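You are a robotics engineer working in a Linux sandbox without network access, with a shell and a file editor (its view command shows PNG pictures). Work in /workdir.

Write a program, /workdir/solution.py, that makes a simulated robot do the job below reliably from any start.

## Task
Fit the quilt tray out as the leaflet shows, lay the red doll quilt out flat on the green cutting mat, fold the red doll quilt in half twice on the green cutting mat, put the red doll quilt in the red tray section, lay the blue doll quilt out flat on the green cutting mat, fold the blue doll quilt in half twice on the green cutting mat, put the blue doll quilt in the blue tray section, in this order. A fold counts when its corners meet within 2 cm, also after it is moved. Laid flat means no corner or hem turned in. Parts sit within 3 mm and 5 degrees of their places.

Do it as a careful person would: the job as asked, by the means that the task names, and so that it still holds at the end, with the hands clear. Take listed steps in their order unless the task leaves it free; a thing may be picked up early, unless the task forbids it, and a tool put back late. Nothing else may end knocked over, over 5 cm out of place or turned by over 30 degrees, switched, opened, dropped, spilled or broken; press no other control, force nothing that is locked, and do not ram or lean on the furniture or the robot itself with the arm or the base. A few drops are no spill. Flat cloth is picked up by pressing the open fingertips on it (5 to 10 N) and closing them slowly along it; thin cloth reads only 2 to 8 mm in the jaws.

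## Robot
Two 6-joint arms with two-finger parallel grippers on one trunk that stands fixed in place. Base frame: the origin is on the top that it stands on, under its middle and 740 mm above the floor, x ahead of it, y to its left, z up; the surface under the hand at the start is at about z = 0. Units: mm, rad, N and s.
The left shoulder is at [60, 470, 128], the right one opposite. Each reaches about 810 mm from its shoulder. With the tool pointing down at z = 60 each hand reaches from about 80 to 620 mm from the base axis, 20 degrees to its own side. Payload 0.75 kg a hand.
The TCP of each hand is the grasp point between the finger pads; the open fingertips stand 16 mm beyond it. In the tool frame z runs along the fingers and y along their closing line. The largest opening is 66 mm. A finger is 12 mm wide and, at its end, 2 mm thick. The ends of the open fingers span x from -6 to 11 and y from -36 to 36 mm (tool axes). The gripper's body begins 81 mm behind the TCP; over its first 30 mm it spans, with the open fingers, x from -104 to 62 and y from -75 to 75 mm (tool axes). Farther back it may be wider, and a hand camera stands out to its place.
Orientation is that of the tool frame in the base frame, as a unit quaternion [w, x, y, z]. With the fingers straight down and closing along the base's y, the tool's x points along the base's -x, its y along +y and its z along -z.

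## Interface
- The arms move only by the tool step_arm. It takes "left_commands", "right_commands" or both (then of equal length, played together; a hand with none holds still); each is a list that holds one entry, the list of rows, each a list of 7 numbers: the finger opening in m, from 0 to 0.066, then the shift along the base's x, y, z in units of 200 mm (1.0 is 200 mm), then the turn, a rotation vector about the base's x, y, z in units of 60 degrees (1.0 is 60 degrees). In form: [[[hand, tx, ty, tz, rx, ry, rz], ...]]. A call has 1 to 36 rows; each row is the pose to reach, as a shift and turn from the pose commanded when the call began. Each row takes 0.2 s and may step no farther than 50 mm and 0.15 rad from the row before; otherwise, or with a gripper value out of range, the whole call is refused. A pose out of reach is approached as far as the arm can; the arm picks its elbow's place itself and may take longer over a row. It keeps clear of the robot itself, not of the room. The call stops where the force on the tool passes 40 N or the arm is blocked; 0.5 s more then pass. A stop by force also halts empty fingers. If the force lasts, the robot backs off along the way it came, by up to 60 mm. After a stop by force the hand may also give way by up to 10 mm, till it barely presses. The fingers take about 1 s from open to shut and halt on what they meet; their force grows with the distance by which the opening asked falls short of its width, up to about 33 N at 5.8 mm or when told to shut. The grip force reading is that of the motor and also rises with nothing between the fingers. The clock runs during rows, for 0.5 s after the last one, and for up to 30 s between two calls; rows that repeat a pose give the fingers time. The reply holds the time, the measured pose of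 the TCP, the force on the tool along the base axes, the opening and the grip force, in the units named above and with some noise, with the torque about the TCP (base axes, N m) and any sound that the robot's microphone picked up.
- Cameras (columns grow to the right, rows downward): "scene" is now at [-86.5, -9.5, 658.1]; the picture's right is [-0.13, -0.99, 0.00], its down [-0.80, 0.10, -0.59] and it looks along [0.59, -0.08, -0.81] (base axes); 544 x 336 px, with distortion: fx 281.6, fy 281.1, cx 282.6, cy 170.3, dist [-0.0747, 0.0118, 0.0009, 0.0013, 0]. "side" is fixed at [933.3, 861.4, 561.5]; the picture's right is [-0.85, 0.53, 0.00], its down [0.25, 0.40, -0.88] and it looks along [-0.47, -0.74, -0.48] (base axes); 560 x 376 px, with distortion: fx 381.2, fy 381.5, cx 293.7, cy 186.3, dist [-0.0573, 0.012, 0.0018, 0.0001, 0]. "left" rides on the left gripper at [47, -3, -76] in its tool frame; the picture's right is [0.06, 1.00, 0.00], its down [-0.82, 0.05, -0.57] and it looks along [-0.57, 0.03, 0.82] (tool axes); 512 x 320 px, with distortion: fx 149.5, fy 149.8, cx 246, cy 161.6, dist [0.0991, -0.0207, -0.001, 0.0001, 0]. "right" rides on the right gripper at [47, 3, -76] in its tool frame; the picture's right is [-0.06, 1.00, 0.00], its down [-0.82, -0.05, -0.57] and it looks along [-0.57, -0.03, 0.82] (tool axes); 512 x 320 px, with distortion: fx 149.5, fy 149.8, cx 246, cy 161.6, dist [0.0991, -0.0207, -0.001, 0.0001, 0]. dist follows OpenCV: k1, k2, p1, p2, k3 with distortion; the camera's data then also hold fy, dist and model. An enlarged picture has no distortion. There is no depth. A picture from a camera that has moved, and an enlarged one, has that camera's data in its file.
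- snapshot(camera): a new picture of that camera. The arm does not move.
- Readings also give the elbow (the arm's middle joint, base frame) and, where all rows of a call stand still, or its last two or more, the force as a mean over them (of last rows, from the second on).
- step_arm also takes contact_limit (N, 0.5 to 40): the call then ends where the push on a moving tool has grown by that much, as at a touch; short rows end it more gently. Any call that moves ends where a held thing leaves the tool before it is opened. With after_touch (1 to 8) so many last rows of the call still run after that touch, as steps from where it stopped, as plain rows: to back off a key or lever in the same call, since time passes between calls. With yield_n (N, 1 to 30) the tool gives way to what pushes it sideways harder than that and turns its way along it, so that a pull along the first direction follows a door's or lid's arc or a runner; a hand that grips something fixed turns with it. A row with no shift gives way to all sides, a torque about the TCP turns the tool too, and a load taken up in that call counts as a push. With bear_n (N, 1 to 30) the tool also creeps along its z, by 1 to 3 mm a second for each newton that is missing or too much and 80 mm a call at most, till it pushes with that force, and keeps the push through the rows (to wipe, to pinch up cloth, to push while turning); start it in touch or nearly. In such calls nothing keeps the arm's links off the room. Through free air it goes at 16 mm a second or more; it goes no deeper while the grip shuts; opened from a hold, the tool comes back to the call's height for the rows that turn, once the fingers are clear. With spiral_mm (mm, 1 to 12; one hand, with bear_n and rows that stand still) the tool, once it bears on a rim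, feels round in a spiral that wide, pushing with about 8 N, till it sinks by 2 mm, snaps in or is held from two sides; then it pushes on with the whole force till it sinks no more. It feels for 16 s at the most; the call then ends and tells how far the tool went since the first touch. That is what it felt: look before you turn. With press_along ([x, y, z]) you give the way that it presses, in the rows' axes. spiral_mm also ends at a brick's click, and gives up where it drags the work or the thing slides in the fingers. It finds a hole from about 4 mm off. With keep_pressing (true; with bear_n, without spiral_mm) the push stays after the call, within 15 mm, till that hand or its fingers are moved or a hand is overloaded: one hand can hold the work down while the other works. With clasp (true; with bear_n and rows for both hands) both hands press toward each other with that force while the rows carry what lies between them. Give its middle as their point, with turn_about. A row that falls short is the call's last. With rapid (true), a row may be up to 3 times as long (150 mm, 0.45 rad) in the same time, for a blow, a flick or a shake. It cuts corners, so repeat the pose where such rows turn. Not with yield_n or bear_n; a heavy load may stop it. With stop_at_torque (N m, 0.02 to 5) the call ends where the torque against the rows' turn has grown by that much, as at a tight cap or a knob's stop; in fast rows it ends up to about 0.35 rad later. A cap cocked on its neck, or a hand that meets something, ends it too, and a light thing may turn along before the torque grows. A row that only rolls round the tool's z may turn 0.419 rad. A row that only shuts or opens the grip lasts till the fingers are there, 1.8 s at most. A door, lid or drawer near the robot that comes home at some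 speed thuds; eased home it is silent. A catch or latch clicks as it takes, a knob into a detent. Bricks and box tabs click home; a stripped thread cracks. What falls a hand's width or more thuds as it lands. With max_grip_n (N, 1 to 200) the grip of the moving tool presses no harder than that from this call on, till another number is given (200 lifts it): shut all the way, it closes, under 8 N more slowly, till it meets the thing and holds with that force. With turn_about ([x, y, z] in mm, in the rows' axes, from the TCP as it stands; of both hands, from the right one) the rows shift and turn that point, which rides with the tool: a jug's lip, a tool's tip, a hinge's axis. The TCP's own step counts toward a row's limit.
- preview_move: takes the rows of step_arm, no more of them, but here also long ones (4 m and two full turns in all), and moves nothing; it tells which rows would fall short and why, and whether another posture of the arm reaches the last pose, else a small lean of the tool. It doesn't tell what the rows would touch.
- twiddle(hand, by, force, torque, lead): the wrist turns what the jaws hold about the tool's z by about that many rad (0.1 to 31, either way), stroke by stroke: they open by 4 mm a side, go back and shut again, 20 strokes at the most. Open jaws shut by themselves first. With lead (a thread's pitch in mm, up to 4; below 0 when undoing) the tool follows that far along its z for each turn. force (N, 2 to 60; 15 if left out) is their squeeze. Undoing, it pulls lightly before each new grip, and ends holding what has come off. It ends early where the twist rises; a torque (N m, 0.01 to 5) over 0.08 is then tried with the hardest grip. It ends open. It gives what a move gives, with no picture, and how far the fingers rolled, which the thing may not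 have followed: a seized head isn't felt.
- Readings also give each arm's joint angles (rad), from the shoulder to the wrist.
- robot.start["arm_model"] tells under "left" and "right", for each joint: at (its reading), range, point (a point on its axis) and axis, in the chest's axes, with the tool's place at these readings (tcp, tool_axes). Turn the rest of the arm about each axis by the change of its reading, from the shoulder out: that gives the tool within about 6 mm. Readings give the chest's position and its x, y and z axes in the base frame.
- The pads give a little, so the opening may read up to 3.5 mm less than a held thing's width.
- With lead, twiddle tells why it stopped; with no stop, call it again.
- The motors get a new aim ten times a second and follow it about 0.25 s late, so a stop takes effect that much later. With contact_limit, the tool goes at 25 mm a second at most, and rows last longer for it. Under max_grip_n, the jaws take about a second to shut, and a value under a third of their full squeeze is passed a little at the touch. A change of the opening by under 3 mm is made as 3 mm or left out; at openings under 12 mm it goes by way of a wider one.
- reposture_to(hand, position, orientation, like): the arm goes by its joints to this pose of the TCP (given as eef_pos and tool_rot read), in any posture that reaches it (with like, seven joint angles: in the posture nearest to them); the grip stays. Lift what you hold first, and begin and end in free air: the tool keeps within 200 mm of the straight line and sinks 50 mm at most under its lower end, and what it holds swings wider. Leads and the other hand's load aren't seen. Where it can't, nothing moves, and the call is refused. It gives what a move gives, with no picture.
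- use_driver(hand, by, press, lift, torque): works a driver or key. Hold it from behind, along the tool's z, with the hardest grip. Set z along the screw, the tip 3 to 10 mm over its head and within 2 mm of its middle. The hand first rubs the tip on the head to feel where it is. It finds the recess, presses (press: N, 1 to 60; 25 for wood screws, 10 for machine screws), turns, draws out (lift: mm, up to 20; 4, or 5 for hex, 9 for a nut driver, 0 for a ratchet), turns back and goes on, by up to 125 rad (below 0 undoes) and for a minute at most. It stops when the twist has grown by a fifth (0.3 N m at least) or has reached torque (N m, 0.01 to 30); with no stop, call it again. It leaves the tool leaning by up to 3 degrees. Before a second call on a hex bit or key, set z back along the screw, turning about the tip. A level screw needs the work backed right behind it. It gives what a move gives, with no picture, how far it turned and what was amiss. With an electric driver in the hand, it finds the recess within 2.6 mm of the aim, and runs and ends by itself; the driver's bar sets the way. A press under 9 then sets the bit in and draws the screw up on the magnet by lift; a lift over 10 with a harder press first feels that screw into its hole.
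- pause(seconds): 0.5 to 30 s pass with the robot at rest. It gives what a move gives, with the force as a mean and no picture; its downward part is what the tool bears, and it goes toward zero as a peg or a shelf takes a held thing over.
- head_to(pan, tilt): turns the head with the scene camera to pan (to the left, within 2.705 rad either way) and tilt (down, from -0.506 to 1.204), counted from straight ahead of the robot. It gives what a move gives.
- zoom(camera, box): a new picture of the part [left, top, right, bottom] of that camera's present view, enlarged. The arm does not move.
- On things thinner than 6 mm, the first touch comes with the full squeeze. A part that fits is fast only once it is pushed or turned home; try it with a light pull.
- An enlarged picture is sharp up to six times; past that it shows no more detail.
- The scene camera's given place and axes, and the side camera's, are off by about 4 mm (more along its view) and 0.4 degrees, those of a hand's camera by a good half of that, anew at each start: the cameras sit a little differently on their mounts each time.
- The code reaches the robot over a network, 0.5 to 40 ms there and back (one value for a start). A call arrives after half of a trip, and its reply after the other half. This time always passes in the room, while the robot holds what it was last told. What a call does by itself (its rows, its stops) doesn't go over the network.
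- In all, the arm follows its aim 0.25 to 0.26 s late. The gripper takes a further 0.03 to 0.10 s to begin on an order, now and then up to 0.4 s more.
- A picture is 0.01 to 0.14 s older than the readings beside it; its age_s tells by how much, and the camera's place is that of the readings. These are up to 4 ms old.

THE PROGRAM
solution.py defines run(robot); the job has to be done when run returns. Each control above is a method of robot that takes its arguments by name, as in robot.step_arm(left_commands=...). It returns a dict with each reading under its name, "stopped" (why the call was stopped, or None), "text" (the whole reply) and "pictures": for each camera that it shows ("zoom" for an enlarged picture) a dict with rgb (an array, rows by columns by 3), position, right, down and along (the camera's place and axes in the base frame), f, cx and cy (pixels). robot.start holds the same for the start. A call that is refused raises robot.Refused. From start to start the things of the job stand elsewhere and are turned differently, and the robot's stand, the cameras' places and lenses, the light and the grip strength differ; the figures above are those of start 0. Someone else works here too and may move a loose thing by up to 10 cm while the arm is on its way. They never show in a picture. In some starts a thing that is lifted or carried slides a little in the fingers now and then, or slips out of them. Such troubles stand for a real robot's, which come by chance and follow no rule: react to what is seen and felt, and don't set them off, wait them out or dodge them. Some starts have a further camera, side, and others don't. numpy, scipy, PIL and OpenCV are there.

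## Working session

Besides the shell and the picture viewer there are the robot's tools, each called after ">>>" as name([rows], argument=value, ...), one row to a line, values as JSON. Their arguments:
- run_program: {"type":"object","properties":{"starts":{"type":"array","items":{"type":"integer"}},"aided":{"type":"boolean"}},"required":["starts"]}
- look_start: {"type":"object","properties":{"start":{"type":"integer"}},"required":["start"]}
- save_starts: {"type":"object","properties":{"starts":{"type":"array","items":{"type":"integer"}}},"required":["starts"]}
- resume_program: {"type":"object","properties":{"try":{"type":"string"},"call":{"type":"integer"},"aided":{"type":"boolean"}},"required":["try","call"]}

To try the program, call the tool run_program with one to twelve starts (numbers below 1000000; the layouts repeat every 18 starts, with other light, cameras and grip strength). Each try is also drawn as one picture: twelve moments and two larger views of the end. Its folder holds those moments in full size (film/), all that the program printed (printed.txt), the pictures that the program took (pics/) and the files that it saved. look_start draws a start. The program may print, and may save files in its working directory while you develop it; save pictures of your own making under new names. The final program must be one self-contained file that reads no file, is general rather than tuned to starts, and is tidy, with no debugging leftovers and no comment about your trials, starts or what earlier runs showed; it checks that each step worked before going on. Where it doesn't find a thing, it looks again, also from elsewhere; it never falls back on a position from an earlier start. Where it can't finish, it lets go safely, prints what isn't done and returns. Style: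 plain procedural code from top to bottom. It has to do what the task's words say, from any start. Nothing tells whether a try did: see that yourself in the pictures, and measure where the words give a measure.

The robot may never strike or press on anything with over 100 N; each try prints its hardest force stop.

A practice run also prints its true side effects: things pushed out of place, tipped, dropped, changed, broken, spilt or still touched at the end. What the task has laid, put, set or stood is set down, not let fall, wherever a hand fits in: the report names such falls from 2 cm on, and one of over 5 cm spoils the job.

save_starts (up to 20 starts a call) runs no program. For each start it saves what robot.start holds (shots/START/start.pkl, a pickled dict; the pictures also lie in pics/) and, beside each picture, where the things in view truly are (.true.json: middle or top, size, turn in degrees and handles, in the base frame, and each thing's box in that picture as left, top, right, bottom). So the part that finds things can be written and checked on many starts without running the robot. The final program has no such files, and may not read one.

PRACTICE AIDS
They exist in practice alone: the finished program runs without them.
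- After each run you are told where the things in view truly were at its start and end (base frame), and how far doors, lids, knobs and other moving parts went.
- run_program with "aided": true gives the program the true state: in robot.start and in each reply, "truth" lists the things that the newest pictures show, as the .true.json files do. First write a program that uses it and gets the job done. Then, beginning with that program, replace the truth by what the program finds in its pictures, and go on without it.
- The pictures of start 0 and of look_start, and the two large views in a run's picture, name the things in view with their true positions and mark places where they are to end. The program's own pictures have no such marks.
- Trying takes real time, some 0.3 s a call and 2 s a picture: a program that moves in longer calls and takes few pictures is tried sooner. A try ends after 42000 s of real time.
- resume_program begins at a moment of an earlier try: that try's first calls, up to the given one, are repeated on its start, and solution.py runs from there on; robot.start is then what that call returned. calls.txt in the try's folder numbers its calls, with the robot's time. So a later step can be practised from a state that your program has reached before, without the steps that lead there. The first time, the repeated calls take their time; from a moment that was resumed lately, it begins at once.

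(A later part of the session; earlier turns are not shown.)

```bash
cd /workdir; cat src/50_see_cloth.py src/60_flatten.py
```

```text
# ---------------------------------------------------------------- seeing the quilts

CELL = 1.5
SHORT_SIDE, LONG_SIDE, LAYER = 275.0, 298.0, 7.0


def table_limits():
    return state["mat"][:2] + [-290, -340], state["mat"][:2] + [420, 580]


def table_cells():
    low, high = table_limits()
    return np.stack(np.meshgrid(np.arange(low[0], high[0], CELL), np.arange(low[1], high[1], CELL), indexing="ij"), -1)


def filled(points):
    """The table's cells inside the hull of plane points."""
    mask = np.zeros(table_cells().shape[:2], np.uint8)
    corners = np.round((points - table_limits()[0]) / CELL).astype(np.int32)[:, ::-1]
    return cv2.fillConvexPoly(mask, cv2.convexHull(np.ascontiguousarray(corners)), 1) > 0


def fabrics(camera):
    """The table's tones, where they may be fabric of any kind, and where surely red or blue fabric."""
    smooth = cv2.GaussianBlur(from_above(camera, *table_limits(), 0.0, CELL).astype(np.float32), (0, 0), 0.8)
    tone = tones(smooth) - camera["mat colour"]
    magenta, warm, bright = np.moveaxis(tone, -1, 0)
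    red = (magenta > 0.65) & (warm > 0.55)
    blue = (magenta > 0.3) & (warm < -0.05) & (bright > -1.3)
    cream = (magenta > 0.15) & (warm - 0.6 * bright < 0.3) & (bright > -0.5)
    covered = (magenta > 0.27) & (bright > -0.9) & (abs(on_mat(table_cells())).max(-1) < MAT_HALF - 5)
    return tone, red | blue | cream | covered, {"red": red, "blue": blue}


def quilt_mask(camera, colour):
    """The table's cells behind a quilt; whatever looks as it did in the backdrop is left out."""
    tone, fabric, dyed = fabrics(camera)
    if "fixtures" in state:
        fabric &= ~(state["fixtures"] & (abs(tone - state["backdrop"]).max(-1) < 0.2))
    tray = extent(TRAY, state["tray"], 4)
    fabric &= ~filled(on_plane(camera["position"], tray - camera["position"]))
    fabric = ndimage.binary_opening(ndimage.binary_closing(fabric, iterations=2), iterations=3) & fabric
    dyed = {name: ndimage.binary_opening(mask & fabric, iterations=2) for name, mask in dyed.items()}
    away = {name: ndimage.distance_transform_edt(~mask) * CELL if mask.any() else np.inf for name, mask in dyed.items()}
    own = fabric & (away[colour] <= np.minimum(np.minimum(away["red"], away["blue"]), 70))
    labels, count = ndimage.label(ndimage.binary_fill_holes(ndimage.binary_closing(own, iterations=3)))
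    votes = np.bincount(labels[dyed[colour]], minlength=count + 1)
    votes[0] = votes[labels[-8]] = 0
    return (labels == np.argmax(votes)) & (votes.max() * CELL ** 2 > 1500)


def table_view():
    return zoom("scene", at_height(np.array(np.meshgrid(*np.transpose(table_limits()))).T.reshape(-1, 2), 0.0))


def note_backdrop():
    """Records what on the table looks like fabric, but is no quilt."""
    camera = table_view()
    state["backdrop"], fabric, _ = fabrics(camera)
    quilts = ndimage.binary_dilation(quilt_mask(camera, "red") | quilt_mask(camera, "blue"), iterations=3)
    state["fixtures"] = ndimage.binary_dilation(fabric & ~quilts, iterations=3) & ~quilts


def outline_of(camera, mask, thickness):
    """The outline of a slab that hides those cells: anticlockwise, in steps of 2 mm."""
    shrink = 1 - thickness / camera["position"][2]
    foot = (camera["position"][:2] - table_limits()[0]) / CELL * (1 - shrink)
    top = cv2.warpAffine(mask.astype(np.float32), np.c_[np.eye(2) * shrink, foot[::-1]], mask.shape[::-1]) > 0.5
    contours, _ = cv2.findContours((mask & top).astype(np.uint8), cv2.RETR_EXTERNAL, cv2.CHAIN_APPROX_NONE)
    points = max(contours, key=len)[:, 0, ::-1] * CELL + table_limits()[0]
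    points = ndimage.gaussian_filter1d(points, 1.0, axis=0, mode="wrap")
    points = points if cv2.contourArea(points.astype(np.float32), oriented=True) > 0 else points[::-1]
    way = np.r_[0, np.cumsum(np.linalg.norm(np.diff(points, axis=0), axis=1))]
    return np.stack([np.interp(np.arange(0, way[-1], 2.0), way, column) for column in points.T], 1)


def quilt_outline(colour, thickness=LAYER):
    """Looks for a quilt on the mat, then all over the table; gives its outline, or None."""
    park()
    view = square_around(state["mat"] + [-10, 25, 0], MAT_HALF + 45)
    camera = zoom("scene", view)
    mask = quilt_mask(camera, colour)
    if not mask.any() or (ndimage.binary_dilation(mask, iterations=3) & ~filled(view[:, :2])).any():
        camera = table_view()
        mask = quilt_mask(camera, colour)
    state["last seen"] = colour, mask, fabrics(camera)[2][colour]
    return outline_of(camera, mask, thickness) if mask.any() else None


def quilt_has_moved():
    """Whether the quilt that was last looked at shows somewhere else now; the hands may hide some of it."""
    colour, mask, dyed = state["last seen"]
    camera = zoom("scene", square_around(table_cells()[mask].mean(0), 230))
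    known = ndimage.binary_dilation(mask | dyed | state["fixtures"], iterations=5)
    new = ndimage.binary_opening(quilt_mask(camera, colour) & fabrics(camera)[2][colour] & ~known, iterations=2)
    return new.sum() * CELL ** 2 > 400


def line_through(points):
    """A point on the straight line that fits points, and its direction, which is theirs."""
    fit = cv2.fitLine(points.astype(np.float32), cv2.DIST_HUBER, 1.0, 0.01, 0.01)[:, 0].astype(float)
    return fit[2:], fit[:2] * np.sign(fit[:2] @ (points[-1] - points[0]))


def crossing(first, second):
    return first[0] + first[1] * np.linalg.lstsq(np.c_[first[1], -second[1]], second[0] - first[0], rcond=None)[0][0]


def four_corners(outline):
    """The corners of the four-sided figure that fits an outline, anticlockwise from the near right one."""
    middle, _, angle = cv2.minAreaRect(outline.astype(np.float32))
    own = turned(outline - middle, -wrap(np.radians(angle), np.pi / 2))
    ends = [np.argmax(own @ way) for way in ((-1, -1), (1, -1), (1, 1), (-1, 1))]
    sides = [np.roll(outline, -start, 0)[:max((end - start) % len(outline), 12)] for start, end in loop(ends)]
    lines = [line_through(side[len(side) // 12:-(len(side) // 12)]) for side in sides]
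    return np.array([crossing(lines[index - 1], lines[index]) for index in range(4)])


def side_lengths(corners):
    return np.linalg.norm(np.roll(corners, -1, 0) - corners, axis=1)


def roughness(outline, corners):
    """How far an outline and a figure's sides part at the most."""
    sides = np.vstack([np.linspace(start, end, 150) for start, end in loop(list(corners))])
    apart = np.linalg.norm(outline[:, None] - sides, axis=2)
    return max(apart.min(0).max(), apart.min(1).max())

# ---------------------------------------------------------------- holding cloth

BITE, INSET = 26.0, 20.0
GRIPPER_BODY = np.array([(x, y, z) for x in (-104, 62) for y in (-75, 75) for z in (-97, -140)], float)


def biting(pose, inward, opening, rise):
    """The pose whose inner fingertip is at a pose's place, and higher than the outer one by a rise."""
    lean = np.arcsin(rise / max(opening, 11 + 1.3 * rise))
    return pose + np.r_[-inward * opening / 2 * np.cos(lean), opening / 2 * np.sin(lean), 0, inward * lean]


def pinch(grasps, opening, rise=0.0, press=5.0):
    """Presses the open fingertips on cloth and closes them; gives the hands that hold some.

    A grasp is the pose of the shut fingers and the way into the cloth. The finger on that
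    side stays in its place; with no such way, both fingers move.
    """
    starts = {hand: biting(*grasp, opening, rise) for hand, grasp in grasps.items()}
    state["opening"].update({hand: opening for hand in grasps})
    move({hand: [raised(where(hand), max(0, 100 - where(hand)[2])), raised(start, 100), raised(start, 35)]
          for hand, start in starts.items()})
    if quilt_has_moved():
        return []
    move({hand: raised(start, 9) for hand, start in starts.items()}, step=12, rest=1)
    for hand in grasps:
        hold_still([hand], rows=7, bear_n=press, press_along=[0, 0, -1])
    openings, commands = np.r_[np.linspace(opening, 0, int(opening / 6) + 1), 0], {}
    for hand, grasp in grasps.items():
        rows = rows_along(hand, [biting(*grasp, width, rise) + where(hand) - starts[hand] for width in openings])
        commands[hand + "_commands"] = [[[width / 1000, *row[1:]] for width, row in zip(openings[1:], rows)]]
        state["opening"][hand] = 0.0
    if call("step_arm", **commands)["stopped"]:
        hold_still(grasps)
    return holding(grasps)


def holding(hands):
    return [hand for hand in hands if gap(hand) > THINNEST]


def let_go(hands, opening=24.0):
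    """Opens the fingers a little and draws them out backward."""
    grip(hands, opening, rows=2)
    move({hand: where(hand) - np.r_[60 * tool_axes(where(hand))[:, 2], 0, 0, 0] for hand in hands}, step=15)


def beside(hand, tip, other):
    """A grasp pose that closes about square to the line to the other hand and keeps clear of it; or None."""
    line = bearing(other - tip)
    line = outward(hand, tip) + wrap(line - outward(hand, tip))
    choices = [(lean, twist) for lean in np.arange(0, 0.8, 0.04) for twist in np.arange(-0.75, 0.8, 0.15)]
    for lean, twist in sorted(choices, key=lambda choice: choice[0] + 2 * abs(choice[1])):
        pose = np.r_[tip, 0, line + twist, heading(line + twist) * lean]
        bulk = ((GRIPPER_BODY @ tool_axes(pose).T)[:, :2] @ heading(line)).max()
        if wrist_distance(hand, pose) < WRIST_REACH and bulk < np.linalg.norm(other - tip) / 2 - 12:
            return pose
    return None


def hem_grasps(left, right, inward):
    """The two hands' grasps at the ends of a hem, or None where they can't get there."""
    along = unit(left - right)
    tips = {"left": left - INSET * along + BITE * inward, "right": right + INSET * along + BITE * inward}
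    grasps = {}
    for hand, other in zip(HANDS, HANDS[::-1]):
        pose = beside(hand, tips[hand], tips[other])
        if pose is None:
            return None
        closing = heading(pose[3] + np.pi / 2)
        grasps[hand] = pose, closing * np.sign(closing @ inward)
    return grasps


def facing(left, right, height, tilt=0.0):
    """The poses of hands that hold a hem between two points; tilt leans them away from the robot."""
    line, poses = bearing(left - right), {}
    inward = np.clip((245 - np.linalg.norm(left - right)) / 230, 0, 0.75)
    for hand, tip, yaw in (("left", left, line - np.pi), ("right", right, line)):
        poses[hand] = np.r_[tip, height, yaw, heading(yaw) * inward + tilt * heading(line - np.pi / 2)]
    return poses


def carry(stations, **options):
    return move({hand: [poses[hand] for poses in stations] for hand in HANDS}, **options)


def span():
    return np.linalg.norm(where("left")[:3] - where("right")[:3])


# ---------------------------------------------------------------- laying a quilt out flat

def stretch():
    """Takes the hands apart until the hem between them is straight."""
    widest = LONG_SIDE - 2 * INSET
    while span() < widest - 6:
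        before, along = span(), np.r_[unit(where("left")[:3] - where("right")[:3]), 0, 0, 0]
        stride = min(10, (widest - before) / 2)
        stopped = move({hand: where(hand) + SIDE[hand] * stride * along for hand in HANDS}, step=5)
        if stopped or span() - before < 0.9 * stride:
            move({hand: where(hand) - SIDE[hand] * 6 * along for hand in HANDS}, step=5)
            return


def lay_by_hem(grasps):
    """Hangs a quilt from both hands and draws it out on the mat toward the robot."""
    held = pinch(grasps, BITE + 12)
    move({hand: raised(where(hand), 70) for hand in HANDS}, step=20)
    held = holding(held)
    if len(held) < 2:
        let_go([hand for hand in HANDS if hand not in held], WIDE_OPEN)
        if held:
            park([hand for hand in HANDS if hand not in held])
            draw_out(held[0])
        return
    mat_x, middle = state["mat"][0], state["mat"][1] + 28

    def station(x, z, tilt=0.4):
        return facing(np.array([x, middle + width / 2]), np.array([x, middle - width / 2]), z, tilt)

    width = min(span(), LONG_SIDE - 2 * INSET)
    carry([station(mat_x + 50, 250, 0.2), station(mat_x + 110, 330)])
    stretch()
    width = min(span(), LONG_SIDE - 2 * INSET)
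    far = mat_x + 165
    if width > SHORT_SIDE - 2 * INSET - 14:
        depth = SHORT_SIDE if width > (SHORT_SIDE + LONG_SIDE) / 2 - 2 * INSET else LONG_SIDE
        drop, near = depth - BITE - 2, mat_x - 162 + BITE
        carry([station(far, drop + 25)], rest=3)
        way = [(far, drop + 18), (far - 40, drop - 8), (far - 110, drop - 30)]
    else:
        drop, near = SHORT_SIDE - BITE, mat_x - MAT_HALF
        carry([station(far, 350)], rest=3)
        way = [(far - 55, drop), (far - 130, drop - 30)]
    way += [(far + share * (near - far), z) for share, z in ((0.63, 0.72 * drop), (0.85, 0.4 * drop), (0.96, 30), (1, 12))]
    carry([station(x, z) for x, z in way], step=25, rest=1)
    state["let go at"] = np.array([near, middle])
    let_go(HANDS)


def draw_out(hand):
    """Hangs a quilt from one hand and draws it out slantwise, so that a corner trails."""
    far, near = ((110, -45), (-190, 240)) if hand == "left" else ((110, 70), (-190, -60))
    far, near = state["mat"][:2] + far, state["mat"][:2] + near
    yaw = where(hand)[3] + outward(hand, far) - outward(hand, where(hand))
    lifted = reaching(hand, at_height(where(hand), 240), where(hand)[3])
    move({hand: [lifted, reaching(hand, at_height(far, 395), yaw, 0.5, reach=FULL_REACH)]}, rest=3)
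    way = ((0.1, 350), (0.3, 290), (0.6, 200), (0.85, 100), (0.96, 35), (1, 14))
    move({hand: [reaching(hand, at_height(far + share * (near - far), z), yaw, 0.45, reach=FULL_REACH)
                 for share, z in way]}, step=28, rest=1)
    state["let go at"] = near
    let_go([hand], 40.0)


def outline_tips(outline):
    """The outline's sharp outer corners: their indices, and for every point how square it turns there."""
    before, after = outline - np.roll(outline, 14, 0), np.roll(outline, -14, 0) - outline
    turn = wrap(np.arctan2(*after.T[::-1]) - np.arctan2(*before.T[::-1]))
    tips = np.flatnonzero((turn > 0.7) & (turn == ndimage.maximum_filter1d(turn, 25, mode="wrap")))
    return tips, np.exp(-((turn - 1.5) / 0.5) ** 2)


def hem_end(outline, tips, start, way):
    """Where the outline, followed from a tip, meets the next tip or stops being about straight."""
    order = (start + way * np.arange(min(len(outline) // 2, 175))) % len(outline)
    points, end = outline[order], start
    for count in range(15, len(order)):
        normal = turned(unit(points[count] - points[2]), np.pi / 2)
        if abs((points[2:count] - points[2]) @ normal).max() < 4 + 0.09 * count:
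            end = order[count]
            if end in tips:
                break
    return end


def freshness(colour, point):
    """Low near the places where the quilt was last held or where a grasp has come to nothing."""
    tried = sum(np.exp(-(np.linalg.norm(point - place) / 40) ** 2) for place in state["tried"][colour])
    return np.linalg.norm(point - state.get("let go at", point)) / 300 - 0.6 * tried


def best_hem(colour, outline):
    """The grasps for the likeliest hem that runs from a true corner, roughly across the robot; or None."""
    tips, square = outline_tips(outline)
    best = (-np.inf, None)
    for tip in tips[square[tips] > 0.3]:
        for way in (1, -1):
            end = hem_end(outline, tips, tip, way)
            chord = (outline[end] - outline[tip]) * way
            length = np.linalg.norm(chord)
            if not 150 < length < LONG_SIDE + 20 or abs(chord[1]) < 0.55 * length:
                continue
            left, right = sorted((outline[tip], outline[end]), key=lambda point: -point[1])
            grasps = hem_grasps(left, right, turned(unit(chord), np.pi / 2))
            score = length / 200 + 0.5 * (square[tip] + square[end]) + 2 * freshness(colour, (left + right) / 2)
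            if grasps and score > best[0]:
                best = (score, grasps)
    return best[1]


def lay_by_corner(colour, outline):
    """Picks a quilt up by its likeliest corner and draws it out."""
    tips, square = outline_tips(outline)
    choices = []
    for index in [*tips, *range(0, len(outline), 25)]:
        around = outline[(index + np.array([-14, 14])) % len(outline)]
        point = outline[index] + 28 * turned(unit(around[1] - around[0]), np.pi / 2)
        for hand in HANDS:
            pose = reaching(hand, at_height(point, 0), outward(hand, point))
            score = square[index] + freshness(colour, point) - np.hypot(*pose[4:]) + 0.3 * SIDE[hand] - point[0] / 600
            choices.append((score, hand, pose))
    _, hand, pose = max(choices, key=lambda choice: choice[0])
    state["tried"][colour].append(pose[:2])
    if pinch({hand: (pose, np.zeros(2))}, 48.0, press=6.0):
        move({hand: raised(where(hand), 70)}, step=20)
    if holding([hand]):
        draw_out(hand)
    else:
        let_go([hand], WIDE_OPEN)


def flat_corners(outline):
    """The corners of a quilt that lies flat, or None."""
    corners = four_corners(outline)
    sides = np.sort(side_lengths(corners).reshape(2, 2).min(0))
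    flat = sides[0] > SHORT_SIDE - 7 and sides[1] > LONG_SIDE - 8 and roughness(outline, corners) < 9
    return corners if flat else None


def well_placed(corners):
    """Whether a flat quilt lies all on the mat, about square to it and near enough to be folded."""
    own = on_mat(corners)
    return abs(own).max() < MAT_HALF - 2 and own[:, 0].mean() < 5 and abs(own[1, 0] - own[2, 0]) < 45


def lay_flat(colour):
    """Lays a quilt out flat and square on the mat; gives its corners."""
    for _ in range(14):
        outline = quilt_outline(colour)
        if outline is None:
            raise Unfinished(f"the {colour} quilt was not found")
        corners = flat_corners(outline)
        if corners is not None and well_placed(corners):
            return corners
        grasps = best_hem(colour, outline)
        if grasps:
            lay_by_hem(grasps)
        else:
            lay_by_corner(colour, outline)
    raise Unfinished(f"the {colour} quilt could not be laid flat")
```

```bash
cd /workdir; cat src/70_fold.py exp/dev.py exp/devc.py exp/f1.py exp/f4.py
```

```text
# ---------------------------------------------------------------- folding

ARC = ((0.03, 0.09), (0.12, 0.22), (0.3, 0.35), (0.5, 0.39), (0.7, 0.33), (0.88, 0.19), (0.97, 0.08), (1, 0))
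SKEW = 9.0


def fold_toward_robot(corners):
    """Lays the far hem on the near one with both hands; tells whether they kept hold of it."""
    near_right, far_right, far_left, near_left = corners
    inward, along = unit(near_right + near_left - far_right - far_left), unit(near_left - near_right)
    grasps = hem_grasps(far_left, far_right, inward)
    if len(pinch(grasps, BITE + 12)) == 2:
        starts = np.array([grasps[hand][0][:2] for hand in HANDS])
        ends = np.array([near_left - INSET * along, near_right + INSET * along]) - SKEW * along - (BITE + 3) * inward
        length = np.linalg.norm(ends - starts, axis=1).mean()
        carry([facing(*(starts + share * (ends - starts)), 18 * share + height * length, 0.45 * share)
               for share, height in ARC], step=20, rest=1)
    kept = len(holding(HANDS)) == 2
    let_go(HANDS)
    return kept


def fold_to_the_right(corners):
    """Lays the left end of the once folded quilt on its right end; tells whether the hand kept hold of it."""
    near_right, far_right, far_left, near_left = corners
    inward = unit(near_right - near_left)
    start = near_left + 62 * unit(far_left - near_left) + 25 * inward
    end = near_right + 62 * unit(far_right - near_right) - 29 * inward
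    yaw = bearing(inward) + np.pi / 2
    if pinch({"left": (np.r_[start, 0, yaw, 0, 0], inward)}, 40.0, rise=11.0, press=4.0):
        length, way = np.linalg.norm(end - start), []
        for angle in np.linspace(0.25, np.pi, 12):
            share = (1 - np.cos(angle)) / 2
            point = at_height(start + share * (end - start), 16 + 14 * share + 0.42 * length * np.sin(angle))
            way.append(np.r_[point, yaw, inward * 0.45 * max(0, 1 - share / 0.3)])
        move({"left": way}, step=20, rest=1)
    kept = bool(holding(["left"]))
    grip(["left"], 34.0)
    move({"left": [where("left") + np.r_[15 * inward, z, 0, 0, 0] for z in (20, 70)]}, step=12)
    return kept


def folded_corners(colour, layers):
    """The corners of a neatly folded quilt's outline, or None."""
    outline = quilt_outline(colour, 8 + 4 * layers)
    if outline is None:
        return None
    corners = four_corners(outline)
    sides = side_lengths(corners)
    least, most = (SHORT_SIDE - 12, LONG_SIDE + 24) if layers == 2 else (125, 175)
    neat = 118 < min(sides[::2]) <= max(sides[::2]) < 165 and least < min(sides[1::2]) <= max(sides[1::2]) < most
    return corners if neat and roughness(outline, corners) < 16 else None


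# ---------------------------------------------------------------- putting a quilt away

SECTION = {"red": -105.0, "blue": 105.0}
# The way in over the tray's left wall: distance from the tray's middle line, height and lean.
WAY_IN = ((125, 215, 0.5), (115, 162, 0.5), (83, 135, 0.55), (53, 105, 0.6), (26, 72, 0.6), (3, 44, 0.55),
          (-18, 29, 0.45), (-32, 23, 0.4))


def put_away(colour, corners):
    """Takes a folded quilt by its first crease, where the layers hang together, and draws it into its section."""
    near_right, far_right, far_left, near_left = corners
    inward = unit(near_right + near_left - far_right - far_left)
    tip = (far_right + far_left) / 2 + 40 * inward
    grasp = np.r_[tip, 0, bearing(-inward) + np.pi / 2, 0, 0]
    if pinch({FITTER: (grasp, inward)}, 58.0, rise=18.0):
        move({FITTER: [grasp + np.r_[ahead * inward, z, 0, lean * inward]
                       for ahead, z, lean in ((0, 40, 0.5), (15, 100, 0.4), (30, 150, 0.4), (30, 215, 0.4))]}, step=20)
    if not holding([FITTER]):
        let_go([FITTER], WIDE_OPEN)
        return False
    find_tray()
    tray = state["tray"]
    middle = SECTION[colour] + (corners.mean(0) - tip) @ turned(inward, np.pi / 2)
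    way = [np.r_[placed(tray, [middle, across, z]), yaw_of(tray), lean * tray[:2, 1]] for across, z, lean in WAY_IN]
    move({FITTER: way[0]}, step=22, rest=4)
    move({FITTER: way[1:]}, step=14, rest=1)
    let_go([FITTER], 38.0)
    return True

# ---- dev hooks
import time, pickle
np.set_printoptions(precision=1,suppress=True,linewidth=200)
LOG=[]; CAMS=[]
def log(*a):
    with open('log.txt','a') as f: print('[%d %.0fs]'%(len(LOG),state['readings']['t']),*a,file=f)
def fmt(p): return '(%.1f %.1f %.1f | %.1f %.1f %.1f)'%(*p[:3],*np.degrees(p[3:]))
_call=call
def call(name,**kw):
    t=time.time(); r=_call(name,**kw)
    LOG.append(dict(name=name,kw=kw,wall=time.time()-t,r={k:v for k,v in r.items() if k!='pictures'}))
    return r
_move=move
def move(ways,**kw):
    r=_move(ways,**kw)
    for h,w in ways.items():
        g=np.atleast_2d(w)[-1]; log('  move',h,fmt(g),'err',fmt(where(h)-g),'F',state['readings'][h+'_wrist_force'],'gap',gap(h),(r or '')[:90])
    return r
_hold=hold_still
def hold_still(hands,rows=1,**kw):
    r=_hold(hands,rows,**kw)
    for h in hands: log('  hold',h,kw,fmt(where(h)),'F',state['readings'][h+'_wrist_force'],'gap',gap(h),state['readings'][h+'_gripper_force'],(r or '')[:90])
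    return r
def _keep(name,c):
    CAMS.append(dict(n=len(LOG),name=name,cam={k:v for k,v in c.items() if k!='rgb'},tools={h:true_tool(h) for h in HANDS},gap={h:gap(h) for h in HANDS},mat=state.get('mat'),truth=state['readings'].get('truth'),tag=state.get('tag')))
    log('  pic',len(CAMS)-1,name)
    return c
_snap,_zoom=snapshot,zoom
def snapshot(name): return _keep(name,_snap(name))
def zoom(name,points): return _keep(name,_zoom(name,points))
_corr=corrected
def corrected(name,camera): return camera if name=='side' else _corr(name,camera)
def side(points):
    if 'side' in state['robot'].start['pictures']:
        state['mounts']['side']=(state['robot'].start['pictures']['side'],None,None)
        v=state['mounts']['side'][0]; px=project(v,points); lo=np.clip(px.min(0),0,[500,330]); hi=np.clip(px.max(0),lo+40,[560,376])
        return _keep('side',call('zoom',camera='side',box=[int(x) for x in (*lo,*hi)])['pictures']['zoom'])
def truth(name): return [t for t in state['readings'].get('truth',[]) if t['name']==name]
def dump():
    pickle.dump(dict(log=LOG,cams=CAMS,state={k:v for k,v in state.items() if k not in('robot','readings','mounts')}),open('log.pkl','wb'))
def variant(n): return int(round(state['robot'].start['pictures']['scene']['f']*10))%n
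def guarded(fn):
    def run(robot):
        import traceback
        w=time.time(); begin(robot)
        try: fn()
        except Exception: log(traceback.format_exc()); print(traceback.format_exc()[-300:])
        dump(); print('wall %.0f sim %.0f'%(time.time()-w,state['readings']['t']))
    return run
def ffmt(f): return 'None' if f is None else '[%.1f %.1f %.1f | yaw %.1f tilt %.1f %.1f]'%(*f[:3,3],np.degrees(yaw_of(f)),*np.degrees(f[2,:2]))
_settle=settle
def settle(goals,**kw):
    n=len(LOG); _settle(goals,**kw)
    for h,g in goals.items(): log('  settle',h,len(LOG)-n,'calls',fmt(g),'err',fmt(where(h)-g))
_fit=fit_edges
def fit_edges(cams,shape,frame,*a,**kw):
    f,q=_fit(cams,shape,frame,*a,**kw); log('    fit r%.0f'%shape['radius'],len(cams),'q %.2f'%q,ffmt(f),'moved',fmt(twist_between(frame,f))); return f,q
def traced(name):
    fn=globals()[name]
    def g(*a,**kw):
        log(name,'...',*[x['name'] if isinstance(x,dict) and 'name' in x else x for x in a if isinstance(x,(str,float,int)) or (isinstance(x,dict) and 'name' in x)])
        r=fn(*a,**kw)
        log(name,'->',*[(ffmt(x) if getattr(x,'shape',0)==(4,4) else str(x)[:200] if not isinstance(x,(dict,list)) else type(x).__name__) for x in (r if isinstance(r,tuple) else (r,))]); return r
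    globals()[name]=g
for _n in ('find_part','take','line_up','push_home','part_at_seat','fit_part'): traced(_n)
def start_number():
    p=state['robot'].start['pictures']
    return {(281.6, 149.5): 0, (288.4, 149.5): 1, (272.3, 149.5): 2, (240.3, 149.5): 3, (292.6, 149.5): 4, (297.2, 149.5): 5, (305.5, 149.5): 6, (259.3, 149.5): 7, (284.0, 149.5): 8, (282.7, 149.5): 9, (308.4, 149.5): 10, (276.9, 149.5): 11, (253.9, 149.5): 12, (288.3, 149.5): 13, (265.3, 149.5): 14, (262.9, 149.5): 15, (299.9, 149.5): 16, (242.8, 149.5): 17}.get((round(p['scene']['f'],2),round(p['left']['f'],2)),-1)

# ---- cloth dev hooks
NAMES={'red':'red doll quilt','blue':'blue doll quilt'}
def true_quilt(colour):
    q=truth(NAMES[colour]); m=truth('green cutting mat')
    if m: state['true mat']=np.array(m[0]['top'][:2],float)
    if not q or 'true mat' not in state: return None,None
    q=q[0]; C=np.array(q['own_corners'],float); C[:,:2]=turned(C[:,:2]-state['true mat'],state['mat'][2])+state['mat'][:2]
    return C,q
def tell(colour,tag):
    C,q=true_quilt(colour)
    if C is None: log('TRUE',colour,tag,'none'); return
    if q['lies_open']<0.42 and np.ptp(C[:,:2],axis=0).max()<70:
        o=np.argsort(C[:,2]); d=C[o,:2]-C[o[0],:2]
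        log('TRUE',colour,tag,'pack at',C[o[0],:2].round(),'order',o,'d',d[1:].round().astype(int).tolist(),'z',C[o,2],'top',q['top_z'],'SPREAD %.0f'%max(np.linalg.norm(a-b) for a in d for b in d))
    else: log('TRUE',colour,tag,C.round().astype(int).tolist(),'open',q['lies_open'],'top',q['top_z'])
_qo=quilt_outline
def quilt_outline(colour,*a,**kw):
    state['tag']=colour+' '+state.get('phase',''); o=_qo(colour,*a,**kw); tell(colour,state.get('phase',''))
    CAMS[-1]['outline']=o
    if o is not None: F=four_corners(o); log('SEEN',F.round().astype(int).tolist(),side_lengths(F).round(),'rough %.0f'%roughness(o,F))
    return o
_pinch=pinch
def pinch(grasps,*a,**kw):
    for c in CAMS[::-1]:
        if 'outline' in c: c['grasps']=[g[0] for g in grasps.values()]; break
    r=_pinch(grasps,*a,**kw); log('PINCH',{h:(fmt(g[0]),gap(h)) for h,g in grasps.items()}); return r
def peek(colour,tag,around=None,half=200,pics=False):
    state['tag']=tag; p=state['mat']+[0,20,0] if around is None else around
    zoom('scene',square_around(p,half)); tell(colour,tag); C,q=true_quilt(colour)
    if pics and q: side(square_around(np.array(q['centre']),120,q['centre'][2]))
    return C
def phase(name):
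    fn=globals()[name]
    def g(*a,**kw):
        log('>>',name); r=fn(*a,**kw); state['phase']=name; return r
    globals()[name]=g
for _n in ('lay_by_hem','lay_by_corner','fold_toward_robot','fold_to_the_right'): phase(_n)
def main():
    calibrate(); find_tray(); note_backdrop(); state['tried']={'red':[],'blue':[]}
    c=lay_flat('red'); fold_toward_robot(c)
    c=four_corners(quilt_outline('red',16)); fold_to_the_right(c)
    quilt_outline('red',30)
run=guarded(main)
_move2=move
def move(ways,**kw):
    r=_move2(ways,**kw)
    if state.get('watch') and kw.get('step') in (22,14):
        mid=placed(state['tray'],[-104 if state['watch']=='red' else 104,0,0]); peek(state['watch'],'stow %d'%kw['step'],mid,170); side(square_around(mid,140,60))
    return r
def stow(colour,c):
    state['watch']=colour; ok=put_away(colour,c); state['watch']=None; park()
    mid=placed(state['tray'],[-104 if colour=='red' else 104,0,0]); peek(colour,'stowed',mid,170); side(square_around(mid,140,30))
    q=truth(NAMES[colour])
    if q: log('BOX',q[0]['corners'],q[0]['centre'])
    return ok
def main():
    restore(); stow('red',folded_corners('red',4))
run=guarded(main)
```

```bash
cd /workdir; cat src/30_shapes.py src/40_fit.py
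```

```text
# ---------------------------------------------------------------- finding the rigid things
# A thing's frame is a 4 x 4 matrix with its origin under its middle and its first axis along it.

def frame_of(place, axes):
    frame = np.eye(4)
    frame[:3, :3], frame[:3, 3] = axes, place
    return frame


def upright(place, yaw):
    return frame_of(place, spin(yaw * UP))


def placed(frame, points):
    return np.asarray(points, float) @ frame[:3, :3].T + frame[:3, 3]


def twisted(frame, twist):
    """A frame shifted and turned in its own axes."""
    return frame @ frame_of(twist[:3], spin(twist[3:]))


def twist_between(before, after):
    step = np.linalg.inv(before) @ after
    return np.r_[step[:3, 3], spin_between(np.eye(3), step[:3, :3])]


def loop(points):
    return list(zip(points, points[1:] + points[:1]))


def rim(u, v, z):
    return loop([(-u, -v, z), (u, -v, z), (u, v, z), (-u, v, z)])


def prism(profile, depth):
    """The edges of a profile drawn out to both sides by a vector."""
    back, front = ([np.add(point, np.multiply(depth, side)) for point in profile] for side in (-1, 1))
    return loop(back) + loop(front) + list(zip(back, front))


def shape_of(edges, boxes, tops, spacing):
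    """A thing's points along its edges, its solid boxes and its level faces (z, box, colour, outlined)."""
    points, directions = [], []
    for start, end in np.array(edges, float):
        count = max(2, int(np.linalg.norm(end - start) / spacing))
        points += [start + (end - start) * (index + 1) / (count + 1) for index in range(count)]
        directions += [unit(end - start)] * count
    boxes = np.array(boxes, float).reshape(-1, 3, 2)
    return {"points": np.array(points), "directions": np.array(directions), "boxes": boxes, "tops": tops,
            "radius": float(np.hypot(*abs(boxes[:, :2]).max((0, 2))))}


def tray_shape():
    edges = rim(203, 106, 50) + rim(195, 98, 50) + rim(195, 98, FLOOR) + [((0, -92, FLOOR), (0, 92, FLOOR))] * 2
    walls = [(-203, 203, 98, 106, 0, 50), (-203, 203, -106, -98, 0, 50), (195, 203, -106, 106, 0, 50),
             (-203, -195, -106, 106, 0, 50), (-203, 203, -106, 106, 0, FLOOR)]
    tops = [(50, (-203, 203, -106, 106), None, True), (50, (-195, 195, -98, 98), None, True),
            (FLOOR, (-150, 0, -65, 65), "red", False), (FLOOR, (0, 150, -65, 65), "blue", False)]
    return shape_of(edges, walls, tops, 5.0)


def divider_shape():
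    teeth = [(-97, -81), (-39, -21), (21, 39), (81, 97)]
    crest = [point for low, high in teeth
             for point in ((low, 0, NOTCH), (low, 0, 56), (high, 0, 56), (high, 0, NOTCH))]
    boxes = [(-97, 97, -6, 6, 0, NOTCH)] + [(low, high, -6, 6, 0, 56) for low, high in teeth]
    tops = [(56, (low, high, -6, 6), "pale", True) for low, high in teeth]
    tops += [(NOTCH, (middle - 14, middle + 14, -6, 6), "pale", False) for middle in (-60, 0, 60)]
    return shape_of(prism([(-97, 0, 0), *crest[1:-1], (97, 0, 0)], (0, 6, 0)), boxes, tops, 2.5)


def block_shape(colour):
    profile = [(0, v, z) for v, z in ((-16, 0), (-7, 0), (-7, GROOVE), (7, GROOVE), (7, 0),
                                      (16, 0), (16, 32), (-16, 32))]
    boxes = [(-20, 20, -16, 16, GROOVE, 32), (-20, 20, 7, 16, 0, 32), (-20, 20, -16, -7, 0, 32)]
    return shape_of(prism(profile, (20, 0, 0)), boxes, [(32, (-20, 20, -16, 16), colour, True)], 1.5)


def likeness(camera, rgb, colour):
    """How well pixels match a colour, from 0 to 1; the mat serves as the white balance."""
    middle, spread = COLOURS[colour]
    return np.exp(-0.5 * (((tones(rgb) - camera["mat colour"] - middle) / spread) ** 2).sum(-1))


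def box_means(image, box, half, reach):
    """An image's mean over a box (in cells from its middle), for all shifts up to a reach."""
    sums, size = cv2.integral(image.astype(np.float32)), 2 * reach + 1
    top, bottom, left, right = np.round(box).astype(int) + half - reach + [0, 1, 0, 1]
    total = sum(sign * sums[row:row + size, column:column + size]
                for sign, row, column in ((1, bottom, right), (-1, top, right), (-1, bottom, left), (1, top, left)))
    return total / ((bottom - top) * (right - left))


def search(camera, shape, middle, reach, yaws, cell=1.5, allowed=None):
    """The score and frame of the best upright match of a thing's level faces round a place."""
    reach = int(reach / cell)
    half = reach + int(shape["radius"] / cell) + 3
    cells = np.stack(np.mgrid[-half:half + 1, -half:half + 1], -1) * cell
    shifts = cells[half - reach:half + reach + 1, half - reach:half + reach + 1]
    smooth = cv2.GaussianBlur(np.ascontiguousarray(camera["rgb"]), (0, 0), 0.8)
    best = (0.0, None)
    for yaw in yaws:
        frame, patches, outline, colour = upright(middle, yaw), {}, [], []
        for z, box, name, outlined in shape["tops"]:
            if z not in patches:
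                pixels = project(camera, placed(frame, at_height(cells, z))).astype(np.float32)
                patch = cv2.remap(smooth, pixels[..., 0], pixels[..., 1], cv2.INTER_LINEAR).astype(np.float32)
                slopes = [np.tanh(np.linalg.norm(slope, axis=-1) / 30) for slope in np.gradient(patch, axis=(0, 1))]
                patches[z] = {None: patch, "slopes": slopes}
            layers = patches[z]
            u0, u1, v0, v1 = np.array(box) / cell
            if outlined:
                outline += [box_means(layers["slopes"][0], (u, u, v0, v1), half, reach) for u in (u0, u1)]
                outline += [box_means(layers["slopes"][1], (u0, u1, v, v), half, reach) for v in (v0, v1)]
            if name:
                if name not in layers:
                    layers[name] = likeness(camera, layers[None], name)
                colour.append(box_means(layers[name], (u0 + 1, u1 - 1, v0 + 1, v1 - 1), half, reach))
        score = np.sqrt(np.clip(outline, 0, 1)).mean(0) ** 2 * np.mean(colour, 0)
        places = placed(frame, at_height(shifts, 0.0))
        if allowed:
            score = score * allowed(places)
        index = np.unravel_index(np.argmax(score), score.shape)
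        if score[index] > best[0]:
            best = (float(score[index]), upright(places[index], yaw))
    return best


def hidden(eye, points, shape, frame):
    """Which points a thing hides from an eye."""
    inverse = np.linalg.inv(frame)
    start = placed(inverse, points)
    way = placed(inverse, eye) - start
    limits = (shape["boxes"] + [0.3, -0.3] - start[:, None, :, None]) / (way[:, None, :, None] + 1e-9)
    enter, leave = limits.min(3).max(2), limits.max(3).min(2)
    return ((enter < leave) & (leave > 0) & (enter < 1)).any(1)


def edge_images(camera):
    """A picture's colour slopes, and where it doesn't show the dark robot."""
    if "slopes" not in camera:
        smooth = cv2.GaussianBlur(camera["rgb"].astype(np.float32), (0, 0), 1.0)
        camera["slopes"] = np.gradient(smooth, axis=(0, 1))[::-1]
        bright, chroma = smooth.max(2), np.ptp(smooth, axis=2)
        robot = ndimage.binary_opening((bright < 100) & (chroma < 28), iterations=2)
        camera["clear"] = ndimage.binary_erosion(~robot, iterations=5).astype(np.float32)
    return camera["slopes"], camera["clear"]


def sample(image, pixels):
    pixels = pixels.astype(np.float32)
    return cv2.remap(image, pixels[..., 0], pixels[..., 1], cv2.INTER_LINEAR)


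def edge_offsets(camera, shape, frame, others, reach):
    """For a thing's visible edge points: the distance to the edge in the picture, its
    strength, how that distance changes with the frame, and the size of a pixel there."""
    (slope_u, slope_v), clear = edge_images(camera)
    points = placed(frame, shape["points"])
    pixels = project(camera, points)
    depth = (points - camera["position"]) @ camera["along"]
    seen = (depth > 20) & (sample(clear, pixels[None])[0] > 0.9)
    for thing in ((shape, frame), *others):
        seen &= ~hidden(camera["position"], points, *thing)
    if seen.sum() < 5:
        return np.zeros(0), np.zeros(0), np.zeros((0, 6)), np.zeros(0)
    own, pixels, size = shape["points"][seen], pixels[seen], depth[seen] / camera["f"]
    tangent = project(camera, placed(frame, own + shape["directions"][seen])) - pixels
    normal = tangent[:, ::-1] * [-1, 1] / np.linalg.norm(tangent, axis=1, keepdims=True).clip(1e-6)
    steps = np.linspace(-1, 1, 31) * np.clip(reach / size, 2.5, 30)[:, None]
    probes = pixels[:, None] + steps[..., None] * normal[:, None]
    across = sample(slope_u, probes) * normal[:, None, :1] + sample(slope_v, probes) * normal[:, None, 1:]
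    strength = np.linalg.norm(across, axis=2) * (sample(clear, probes) > 0.9)
    peak = (strength[:, 1:-1] >= strength[:, :-2]) & (strength[:, 1:-1] >= strength[:, 2:])
    choice = np.argmax(peak * np.sqrt(strength[:, 1:-1]) * np.exp(-np.linspace(-1, 1, 29) ** 2), 1)
    index = np.arange(len(own))
    change = np.stack([((project(camera, placed(twisted(frame, nudge), own)) - pixels) * normal).sum(1) / 1e-4
                       for nudge in np.eye(6) * 1e-4], 1)
    return steps[index, choice + 1], strength[index, choice + 1] * peak[index, choice], change, size


def fit_edges(cameras, shape, frame, doubt, others=(), reach=4.0):
    """Refines a thing's frame by its edges; also gives the share of them that were found.

    doubt tells how far the frame may be off along and about its own axes.
    """
    first, prior = frame, np.diag(np.asarray(doubt, float) ** -2)
    for part in (1, 1, 0.7, 0.5, 0.35, 0.25, 0.25):
        found = [edge_offsets(camera, shape, frame, others, reach * part) for camera in cameras]
        off, strength, change, size = (np.concatenate(column) for column in zip(*found))
        if len(off) < 15:
            return first, 0.0
        width = np.maximum(0.4 * reach * part / size, 0.8)
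        trust = strength ** 2 / (strength ** 2 + 10.0 ** 2)
        weight = 0.3 * trust / (width ** 2 + off ** 2) / (1 + (off / width) ** 2)
        normal_matrix = change.T @ (change * weight[:, None]) + prior
        frame = twisted(frame, np.linalg.solve(
            normal_matrix, change.T @ (weight * off) - prior @ twist_between(first, frame)))
    return frame, float(np.mean(trust * (abs(off) < np.maximum(1.2, 0.4 / size))))


def extent(shape, frame, margin=0.0):
    """The corners of a box round a thing."""
    low, high = shape["boxes"][:, :, 0].min(0) - margin, shape["boxes"][:, :, 1].max(0) + margin
    return placed(frame, [(u, v, z) for u in (low[0], high[0]) for v in (low[1], high[1])
                          for z in (low[2] + margin, high[2])])


# ---------------------------------------------------------------- fitting out the tray

TRAY = tray_shape()
# width: between the fingers; tips: the fingertips' height on the part; entry: the way down into its seat.
DIVIDER = {"name": "divider", "shape": divider_shape(), "width": 12, "tips": 20, "entry": 52, "yaw step": 0.04}
CEDAR = {"name": "cedar block", "shape": block_shape("cedar"), "width": 32, "tips": 9, "entry": 28, "yaw step": 0.13}
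LAVENDER = {**CEDAR, "name": "lavender block", "shape": block_shape("lavender")}
FITTER = "right"
CARRY_HEIGHT = 84.0
GOOD_FIT = 0.5


def yaw_of(frame):
    return bearing(frame[:, 0])


def tool_frame(hand):
    return frame_of(*true_tool(hand))


def facing_out(frame):
    """Of a part's two like ways round, the one that suits the wrist."""
    ahead = heading(outward(FITTER, frame[:3, 3]) + 0.3) @ frame[:2, 0] > 0
    return frame if ahead else twisted(frame, np.r_[0, 0, 0, np.pi * UP])


def seat_of(notch):
    """Where the divider (notch None) or the block on a notch (its offset along the divider) belongs."""
    if notch is None:
        return twisted(state["tray"], np.r_[FLOOR * UP, np.pi / 2 * UP])
    return twisted(state["divider"], np.r_[notch, 0, NOTCH - GROOVE, 0, 0, 0])


def fixed_things():
    return [(shape, state[name]) for name, shape in (("tray", TRAY), ("divider", DIVIDER["shape"])) if name in state]


def note_tray(frame):
    """Records where the tray is; a divider that is in it goes along."""
    if "divider" in state:
        state["divider"] = frame @ np.linalg.inv(state["tray"]) @ state["divider"]
    state["tray"] = frame


def tray_in_scene(near, reach):
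    """A scene picture of the tray and the tray's frame in it, or None."""
    camera = zoom("scene", extent(TRAY, near, 25))
    frame, share = fit_edges([camera], TRAY, near, [5, 5, 1, 0.003, 0.003, 0.03])
    if share < 0.65:
        wide = snapshot("scene")
        _, frame = search(wide, TRAY, near[:3, 3], reach, yaw_of(near) + np.linspace(-0.6, 0.6, 25), cell=5)
        camera = zoom("scene", extent(TRAY, frame, 25))
        _, frame = search(camera, TRAY, frame[:3, 3], 24, yaw_of(frame) + np.linspace(-0.06, 0.06, 7), cell=2)
        frame, share = fit_edges([camera], TRAY, frame, [5, 5, 1, 0.003, 0.003, 0.03])
    return (camera, frame) if share > GOOD_FIT else None


def find_tray():
    near = state.get("tray", upright(at_height(state["mat"], 0), 0))
    for reach in (150 if "tray" in state else 480, 600):
        found = tray_in_scene(near, reach)
        if found:
            note_tray(found[1])
            return
        park()
    raise Unfinished("the tray was not found")


def best_part(camera, part, middle, reach, yaws):
    """The nearest sound match of a part that isn't fitted yet, or None."""
    top = part["shape"]["boxes"][:, 2].max()
    tops = [placed(seat_of(notch), top * UP) for notch in state["fitted"] if notch is not None]
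    taken = [on_plane(camera["position"], np.array([point - camera["position"]]), middle[2] + top)[0] for point in tops]

    def allowed(places):
        free = np.ones(places.shape[:2], bool)
        for place in taken:
            free &= np.linalg.norm(places[..., :2] - place[:2], axis=-1) > 25
        return free

    for _ in range(2):
        score, frame = search(camera, part["shape"], middle, reach, yaws, allowed=allowed)
        if score < 0.1:
            break
        frame, share = fit_edges([camera], part["shape"], frame, [3, 3, 4, 0.01, 0.01, 0.08], fixed_things(), 3.0)
        if share > GOOD_FIT:
            return facing_out(frame)
        taken.append(frame[:3, 3])
    return None


def find_part(part):
    """Looks for a part between the mat and the tray, then all over, then with the hand's camera."""
    between = at_height((state["mat"][:2] + state["tray"][:2, 3]) / 2, HOLDER_TOP)
    yaws = np.arange(0, np.pi, part["yaw step"])
    for reach in (200, 330):
        frame = best_part(zoom("scene", square_around(between, reach)), part, between, reach, yaws)
        if frame is not None:
            return frame
        park()
    for shift in ((-110, 0, 0), (90, 0, 0), (-110, -170, 0), (90, -170, 0)):
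        spot = between + shift
        move({FITTER: reaching(FITTER, spot + (-40, 0, 150), 0.0)}, rest=1)
        frame = best_part(snapshot(FITTER), part, spot, 140, yaws)
        if frame is not None:
            return frame
    raise Unfinished(f"the {part['name']} was not found")


def grasp_pose(part, frame):
    tip = frame[:3, 3] + part["tips"] * UP
    yaw = outward(FITTER, tip) + wrap(yaw_of(frame) - outward(FITTER, tip))
    return reaching(FITTER, tip, yaw, level=True, reach=585)


def holds(part):
    return part["width"] - 4.5 < gap(FITTER) < part["width"] + 2.5


def travel(goal, height):
    """Takes the fitting hand to a pose by way of a safe height."""
    now = where(FITTER)
    return move({FITTER: [raised(now, max(height - now[2], 0)), raised(goal, max(height - goal[2], 0)), goal]}, rest=1)


def take(part, frame):
    """Picks a part up; gives its frame in the tool's, or None where that failed."""
    shape, state["opening"][FITTER] = part["shape"], part["width"] + 18
    over = shape["boxes"][:, 2].max() - part["tips"] + 14
    travel(raised(grasp_pose(part, frame), over), CARRY_HEIGHT + 15)
    frame, share = fit_edges([zoom(FITTER, extent(shape, frame, 25))], shape, frame,
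                             [4, 4, 1.5, 0.01, 0.01, 0.08], fixed_things(), 5.0)
    if share < 0.35:
        return None
    goal = grasp_pose(part, frame)
    settle({FITTER: raised(goal, over - 6)}, within=1.2, tries=2)
    if move({FITTER: goal}, step=6, rest=1):
        return None
    grip([FITTER], 0.0, rows=2)
    if not holds(part):
        grip([FITTER], part["width"] + 18)
        return None
    held = np.linalg.inv(tool_frame(FITTER)) @ frame
    pitch = np.arctan2(held[2, 0], -held[0, 0])
    return frame_of(held[:3, 3] * [1, 0, 1], spin([0, pitch, 0]) @ FINGERS_DOWN)


def carrying(held, frame):
    """The hand's pose that puts the held part at a frame."""
    tool = frame @ np.linalg.inv(held)
    return pose_of(FITTER, tool[:3, 3], tool[:3, :3])


def watch_tray(others):
    """Pictures of the tray by the hand's camera and the scene camera, brought to agree on it; or None."""
    found = tray_in_scene(state["tray"], 150)
    if found is None:
        return None
    scene, in_scene = found
    if np.linalg.norm(in_scene[:3, 3] - state["tray"][:3, 3]) > 4:
        note_tray(in_scene)
    close = snapshot(FITTER)
    frame, share = fit_edges([close], TRAY, state["tray"], [2, 2, 1.5, 0.004, 0.004, 0.006], others, 3.0)
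    if share > GOOD_FIT:
        note_tray(frame)
    scene = zoom("scene", extent(DIVIDER["shape"], seat_of(None), 30) + [[0, 0, 0], [0, 0, 40]] * 4)
    step = state["tray"] @ np.linalg.inv(in_scene)
    return [close, shifted(scene, twist_between(np.eye(4), step), np.zeros(3))]


def refit_divider(cameras, others):
    frame, share = fit_edges(cameras, DIVIDER["shape"], state["divider"], [1.5, 1.5, 1, 0.02, 0.005, 0.01],
                             [(TRAY, state["tray"]), *others], 2.5)
    if share > 0.35:
        state["divider"] = frame


def part_in_hand(part, held, cameras):
    """Measures how a part sits in the fingers; None where it isn't seen there."""
    tool, best = tool_frame(FITTER), (0.35, None)
    guesses = [np.zeros(6)] + [np.r_[u, 0, z, 0, pitch, 0] for pitch in (0, -0.1, 0.1, -0.22, 0.22)
                               for z in (0, -5, -10) for u in (0, -6, 6)][1:]
    for guess in guesses:
        frame, share = fit_edges(cameras, part["shape"], twisted(tool @ held, guess),
                                 [4, 2.5, 4, 0.01, 0.08, 0.01], fixed_things())
        if share > best[0]:
            best = (share, np.linalg.inv(tool) @ frame)
        if share > 0.55:
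            break
    return best[1]


def line_up(part, notch, held):
    """Brings the held part exactly over its seat; gives its frame in the tool's, or None if it is lost."""
    for round_number in range(5):
        goal = raised(carrying(held, seat_of(notch)), part["entry"])
        if round_number == 0 or miss(FITTER, goal) > 15:
            aside = np.r_[-40 * state["tray"][:3, 0] * (notch is None), 0, 0, 0]
            travel(raised(goal + aside, 6), CARRY_HEIGHT + part["tips"])
        if not holds(part):
            return None
        in_hand = [(part["shape"], tool_frame(FITTER) @ held)]
        cameras = watch_tray(in_hand + fixed_things()[1:])
        if cameras is None:
            continue
        cameras[0] = zoom(FITTER, square_around(where(FITTER), 45, where(FITTER)[2]))
        measured = part_in_hand(part, held, cameras)
        held = held if measured is None else measured
        if notch is not None:
            refit_divider(cameras, [(part["shape"], tool_frame(FITTER) @ held)])
        goal = raised(carrying(held, seat_of(notch)), part["entry"])
        if round_number and miss(FITTER, goal) < 0.8:
            break
        if miss(FITTER, goal) < 50:
            settle({FITTER: goal}, within=0.5)
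    return held if holds(part) else None


def push_home(part, notch, held):
    """Lowers the held part into its seat; tells whether it got there."""
    goal = carrying(held, seat_of(notch))
    move({FITTER: raised(goal, -2)}, step=2.5, contact_limit=6)
    if where(FITTER)[2] > goal[2] + 3 and holds(part):
        hold_still([FITTER], rows=3, bear_n=10, spiral_mm=3)
    if where(FITTER)[2] > goal[2] + 3 and holds(part):
        move({FITTER: raised(goal, -2)}, step=2.5, contact_limit=10)
    if where(FITTER)[2] > goal[2] + 3 or not holds(part):
        return False
    hold_still([FITTER], rows=3, bear_n=12)
    return True


def let_go_of(part):
    grip([FITTER], part["width"] + 22)
    now = where(FITTER)
    move({FITTER: raised(now, max(CARRY_HEIGHT + 20 - now[2], 0))}, step=15, rest=1)


def part_at_seat(part, notch):
    """The frame of a part that is at or near its seat, or None; and whether it sits right."""
    cameras = watch_tray(fixed_things()[1:])
    if cameras is None:
        return None, False
    cameras[0] = zoom(FITTER, extent(part["shape"], seat_of(notch), 25))
    if notch is not None:
        refit_divider(cameras, [(part["shape"], seat_of(notch))])
    seat = seat_of(notch)
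    fits = [fit_edges(cameras, part["shape"], twisted(seat, np.r_[lift * UP, 0, 0, 0]),
                      [3, 3, 3, 0.05, 0.05, 0.05], fixed_things(), 3.0) for lift in (0, 5, 10)]
    frame, share = max(fits, key=lambda fit: fit[1])
    if share < 0.4:
        return None, False
    off = twist_between(seat, frame)
    return frame, np.linalg.norm(off[:3]) < 2.7 and np.linalg.norm(off[3:]) < 0.075


def fit_part(part, notch):
    frame = None
    for _ in range(7):
        held = take(part, find_part(part) if frame is None else frame)
        frame = None
        if held is None:
            park()
            continue
        for _ in range(4):
            held = line_up(part, notch, held)
            if held is None or push_home(part, notch, held):
                break
        else:
            move({FITTER: carrying(held, seat_of(notch))}, step=4, contact_limit=5)
        let_go_of(part)
        frame, sits = part_at_seat(part, notch)
        if sits:
            state.setdefault("divider", frame)
            state["fitted"].append(notch)
            return
    raise Unfinished(f"the {part['name']} could not be fitted")


def fit_out_tray():
    state["fitted"] = []
    find_tray()
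    for part, notch in ((DIVIDER, None), (CEDAR, 60.0), (CEDAR, -60.0), (LAVENDER, 0.0)):
        fit_part(part, notch)
    park()
```

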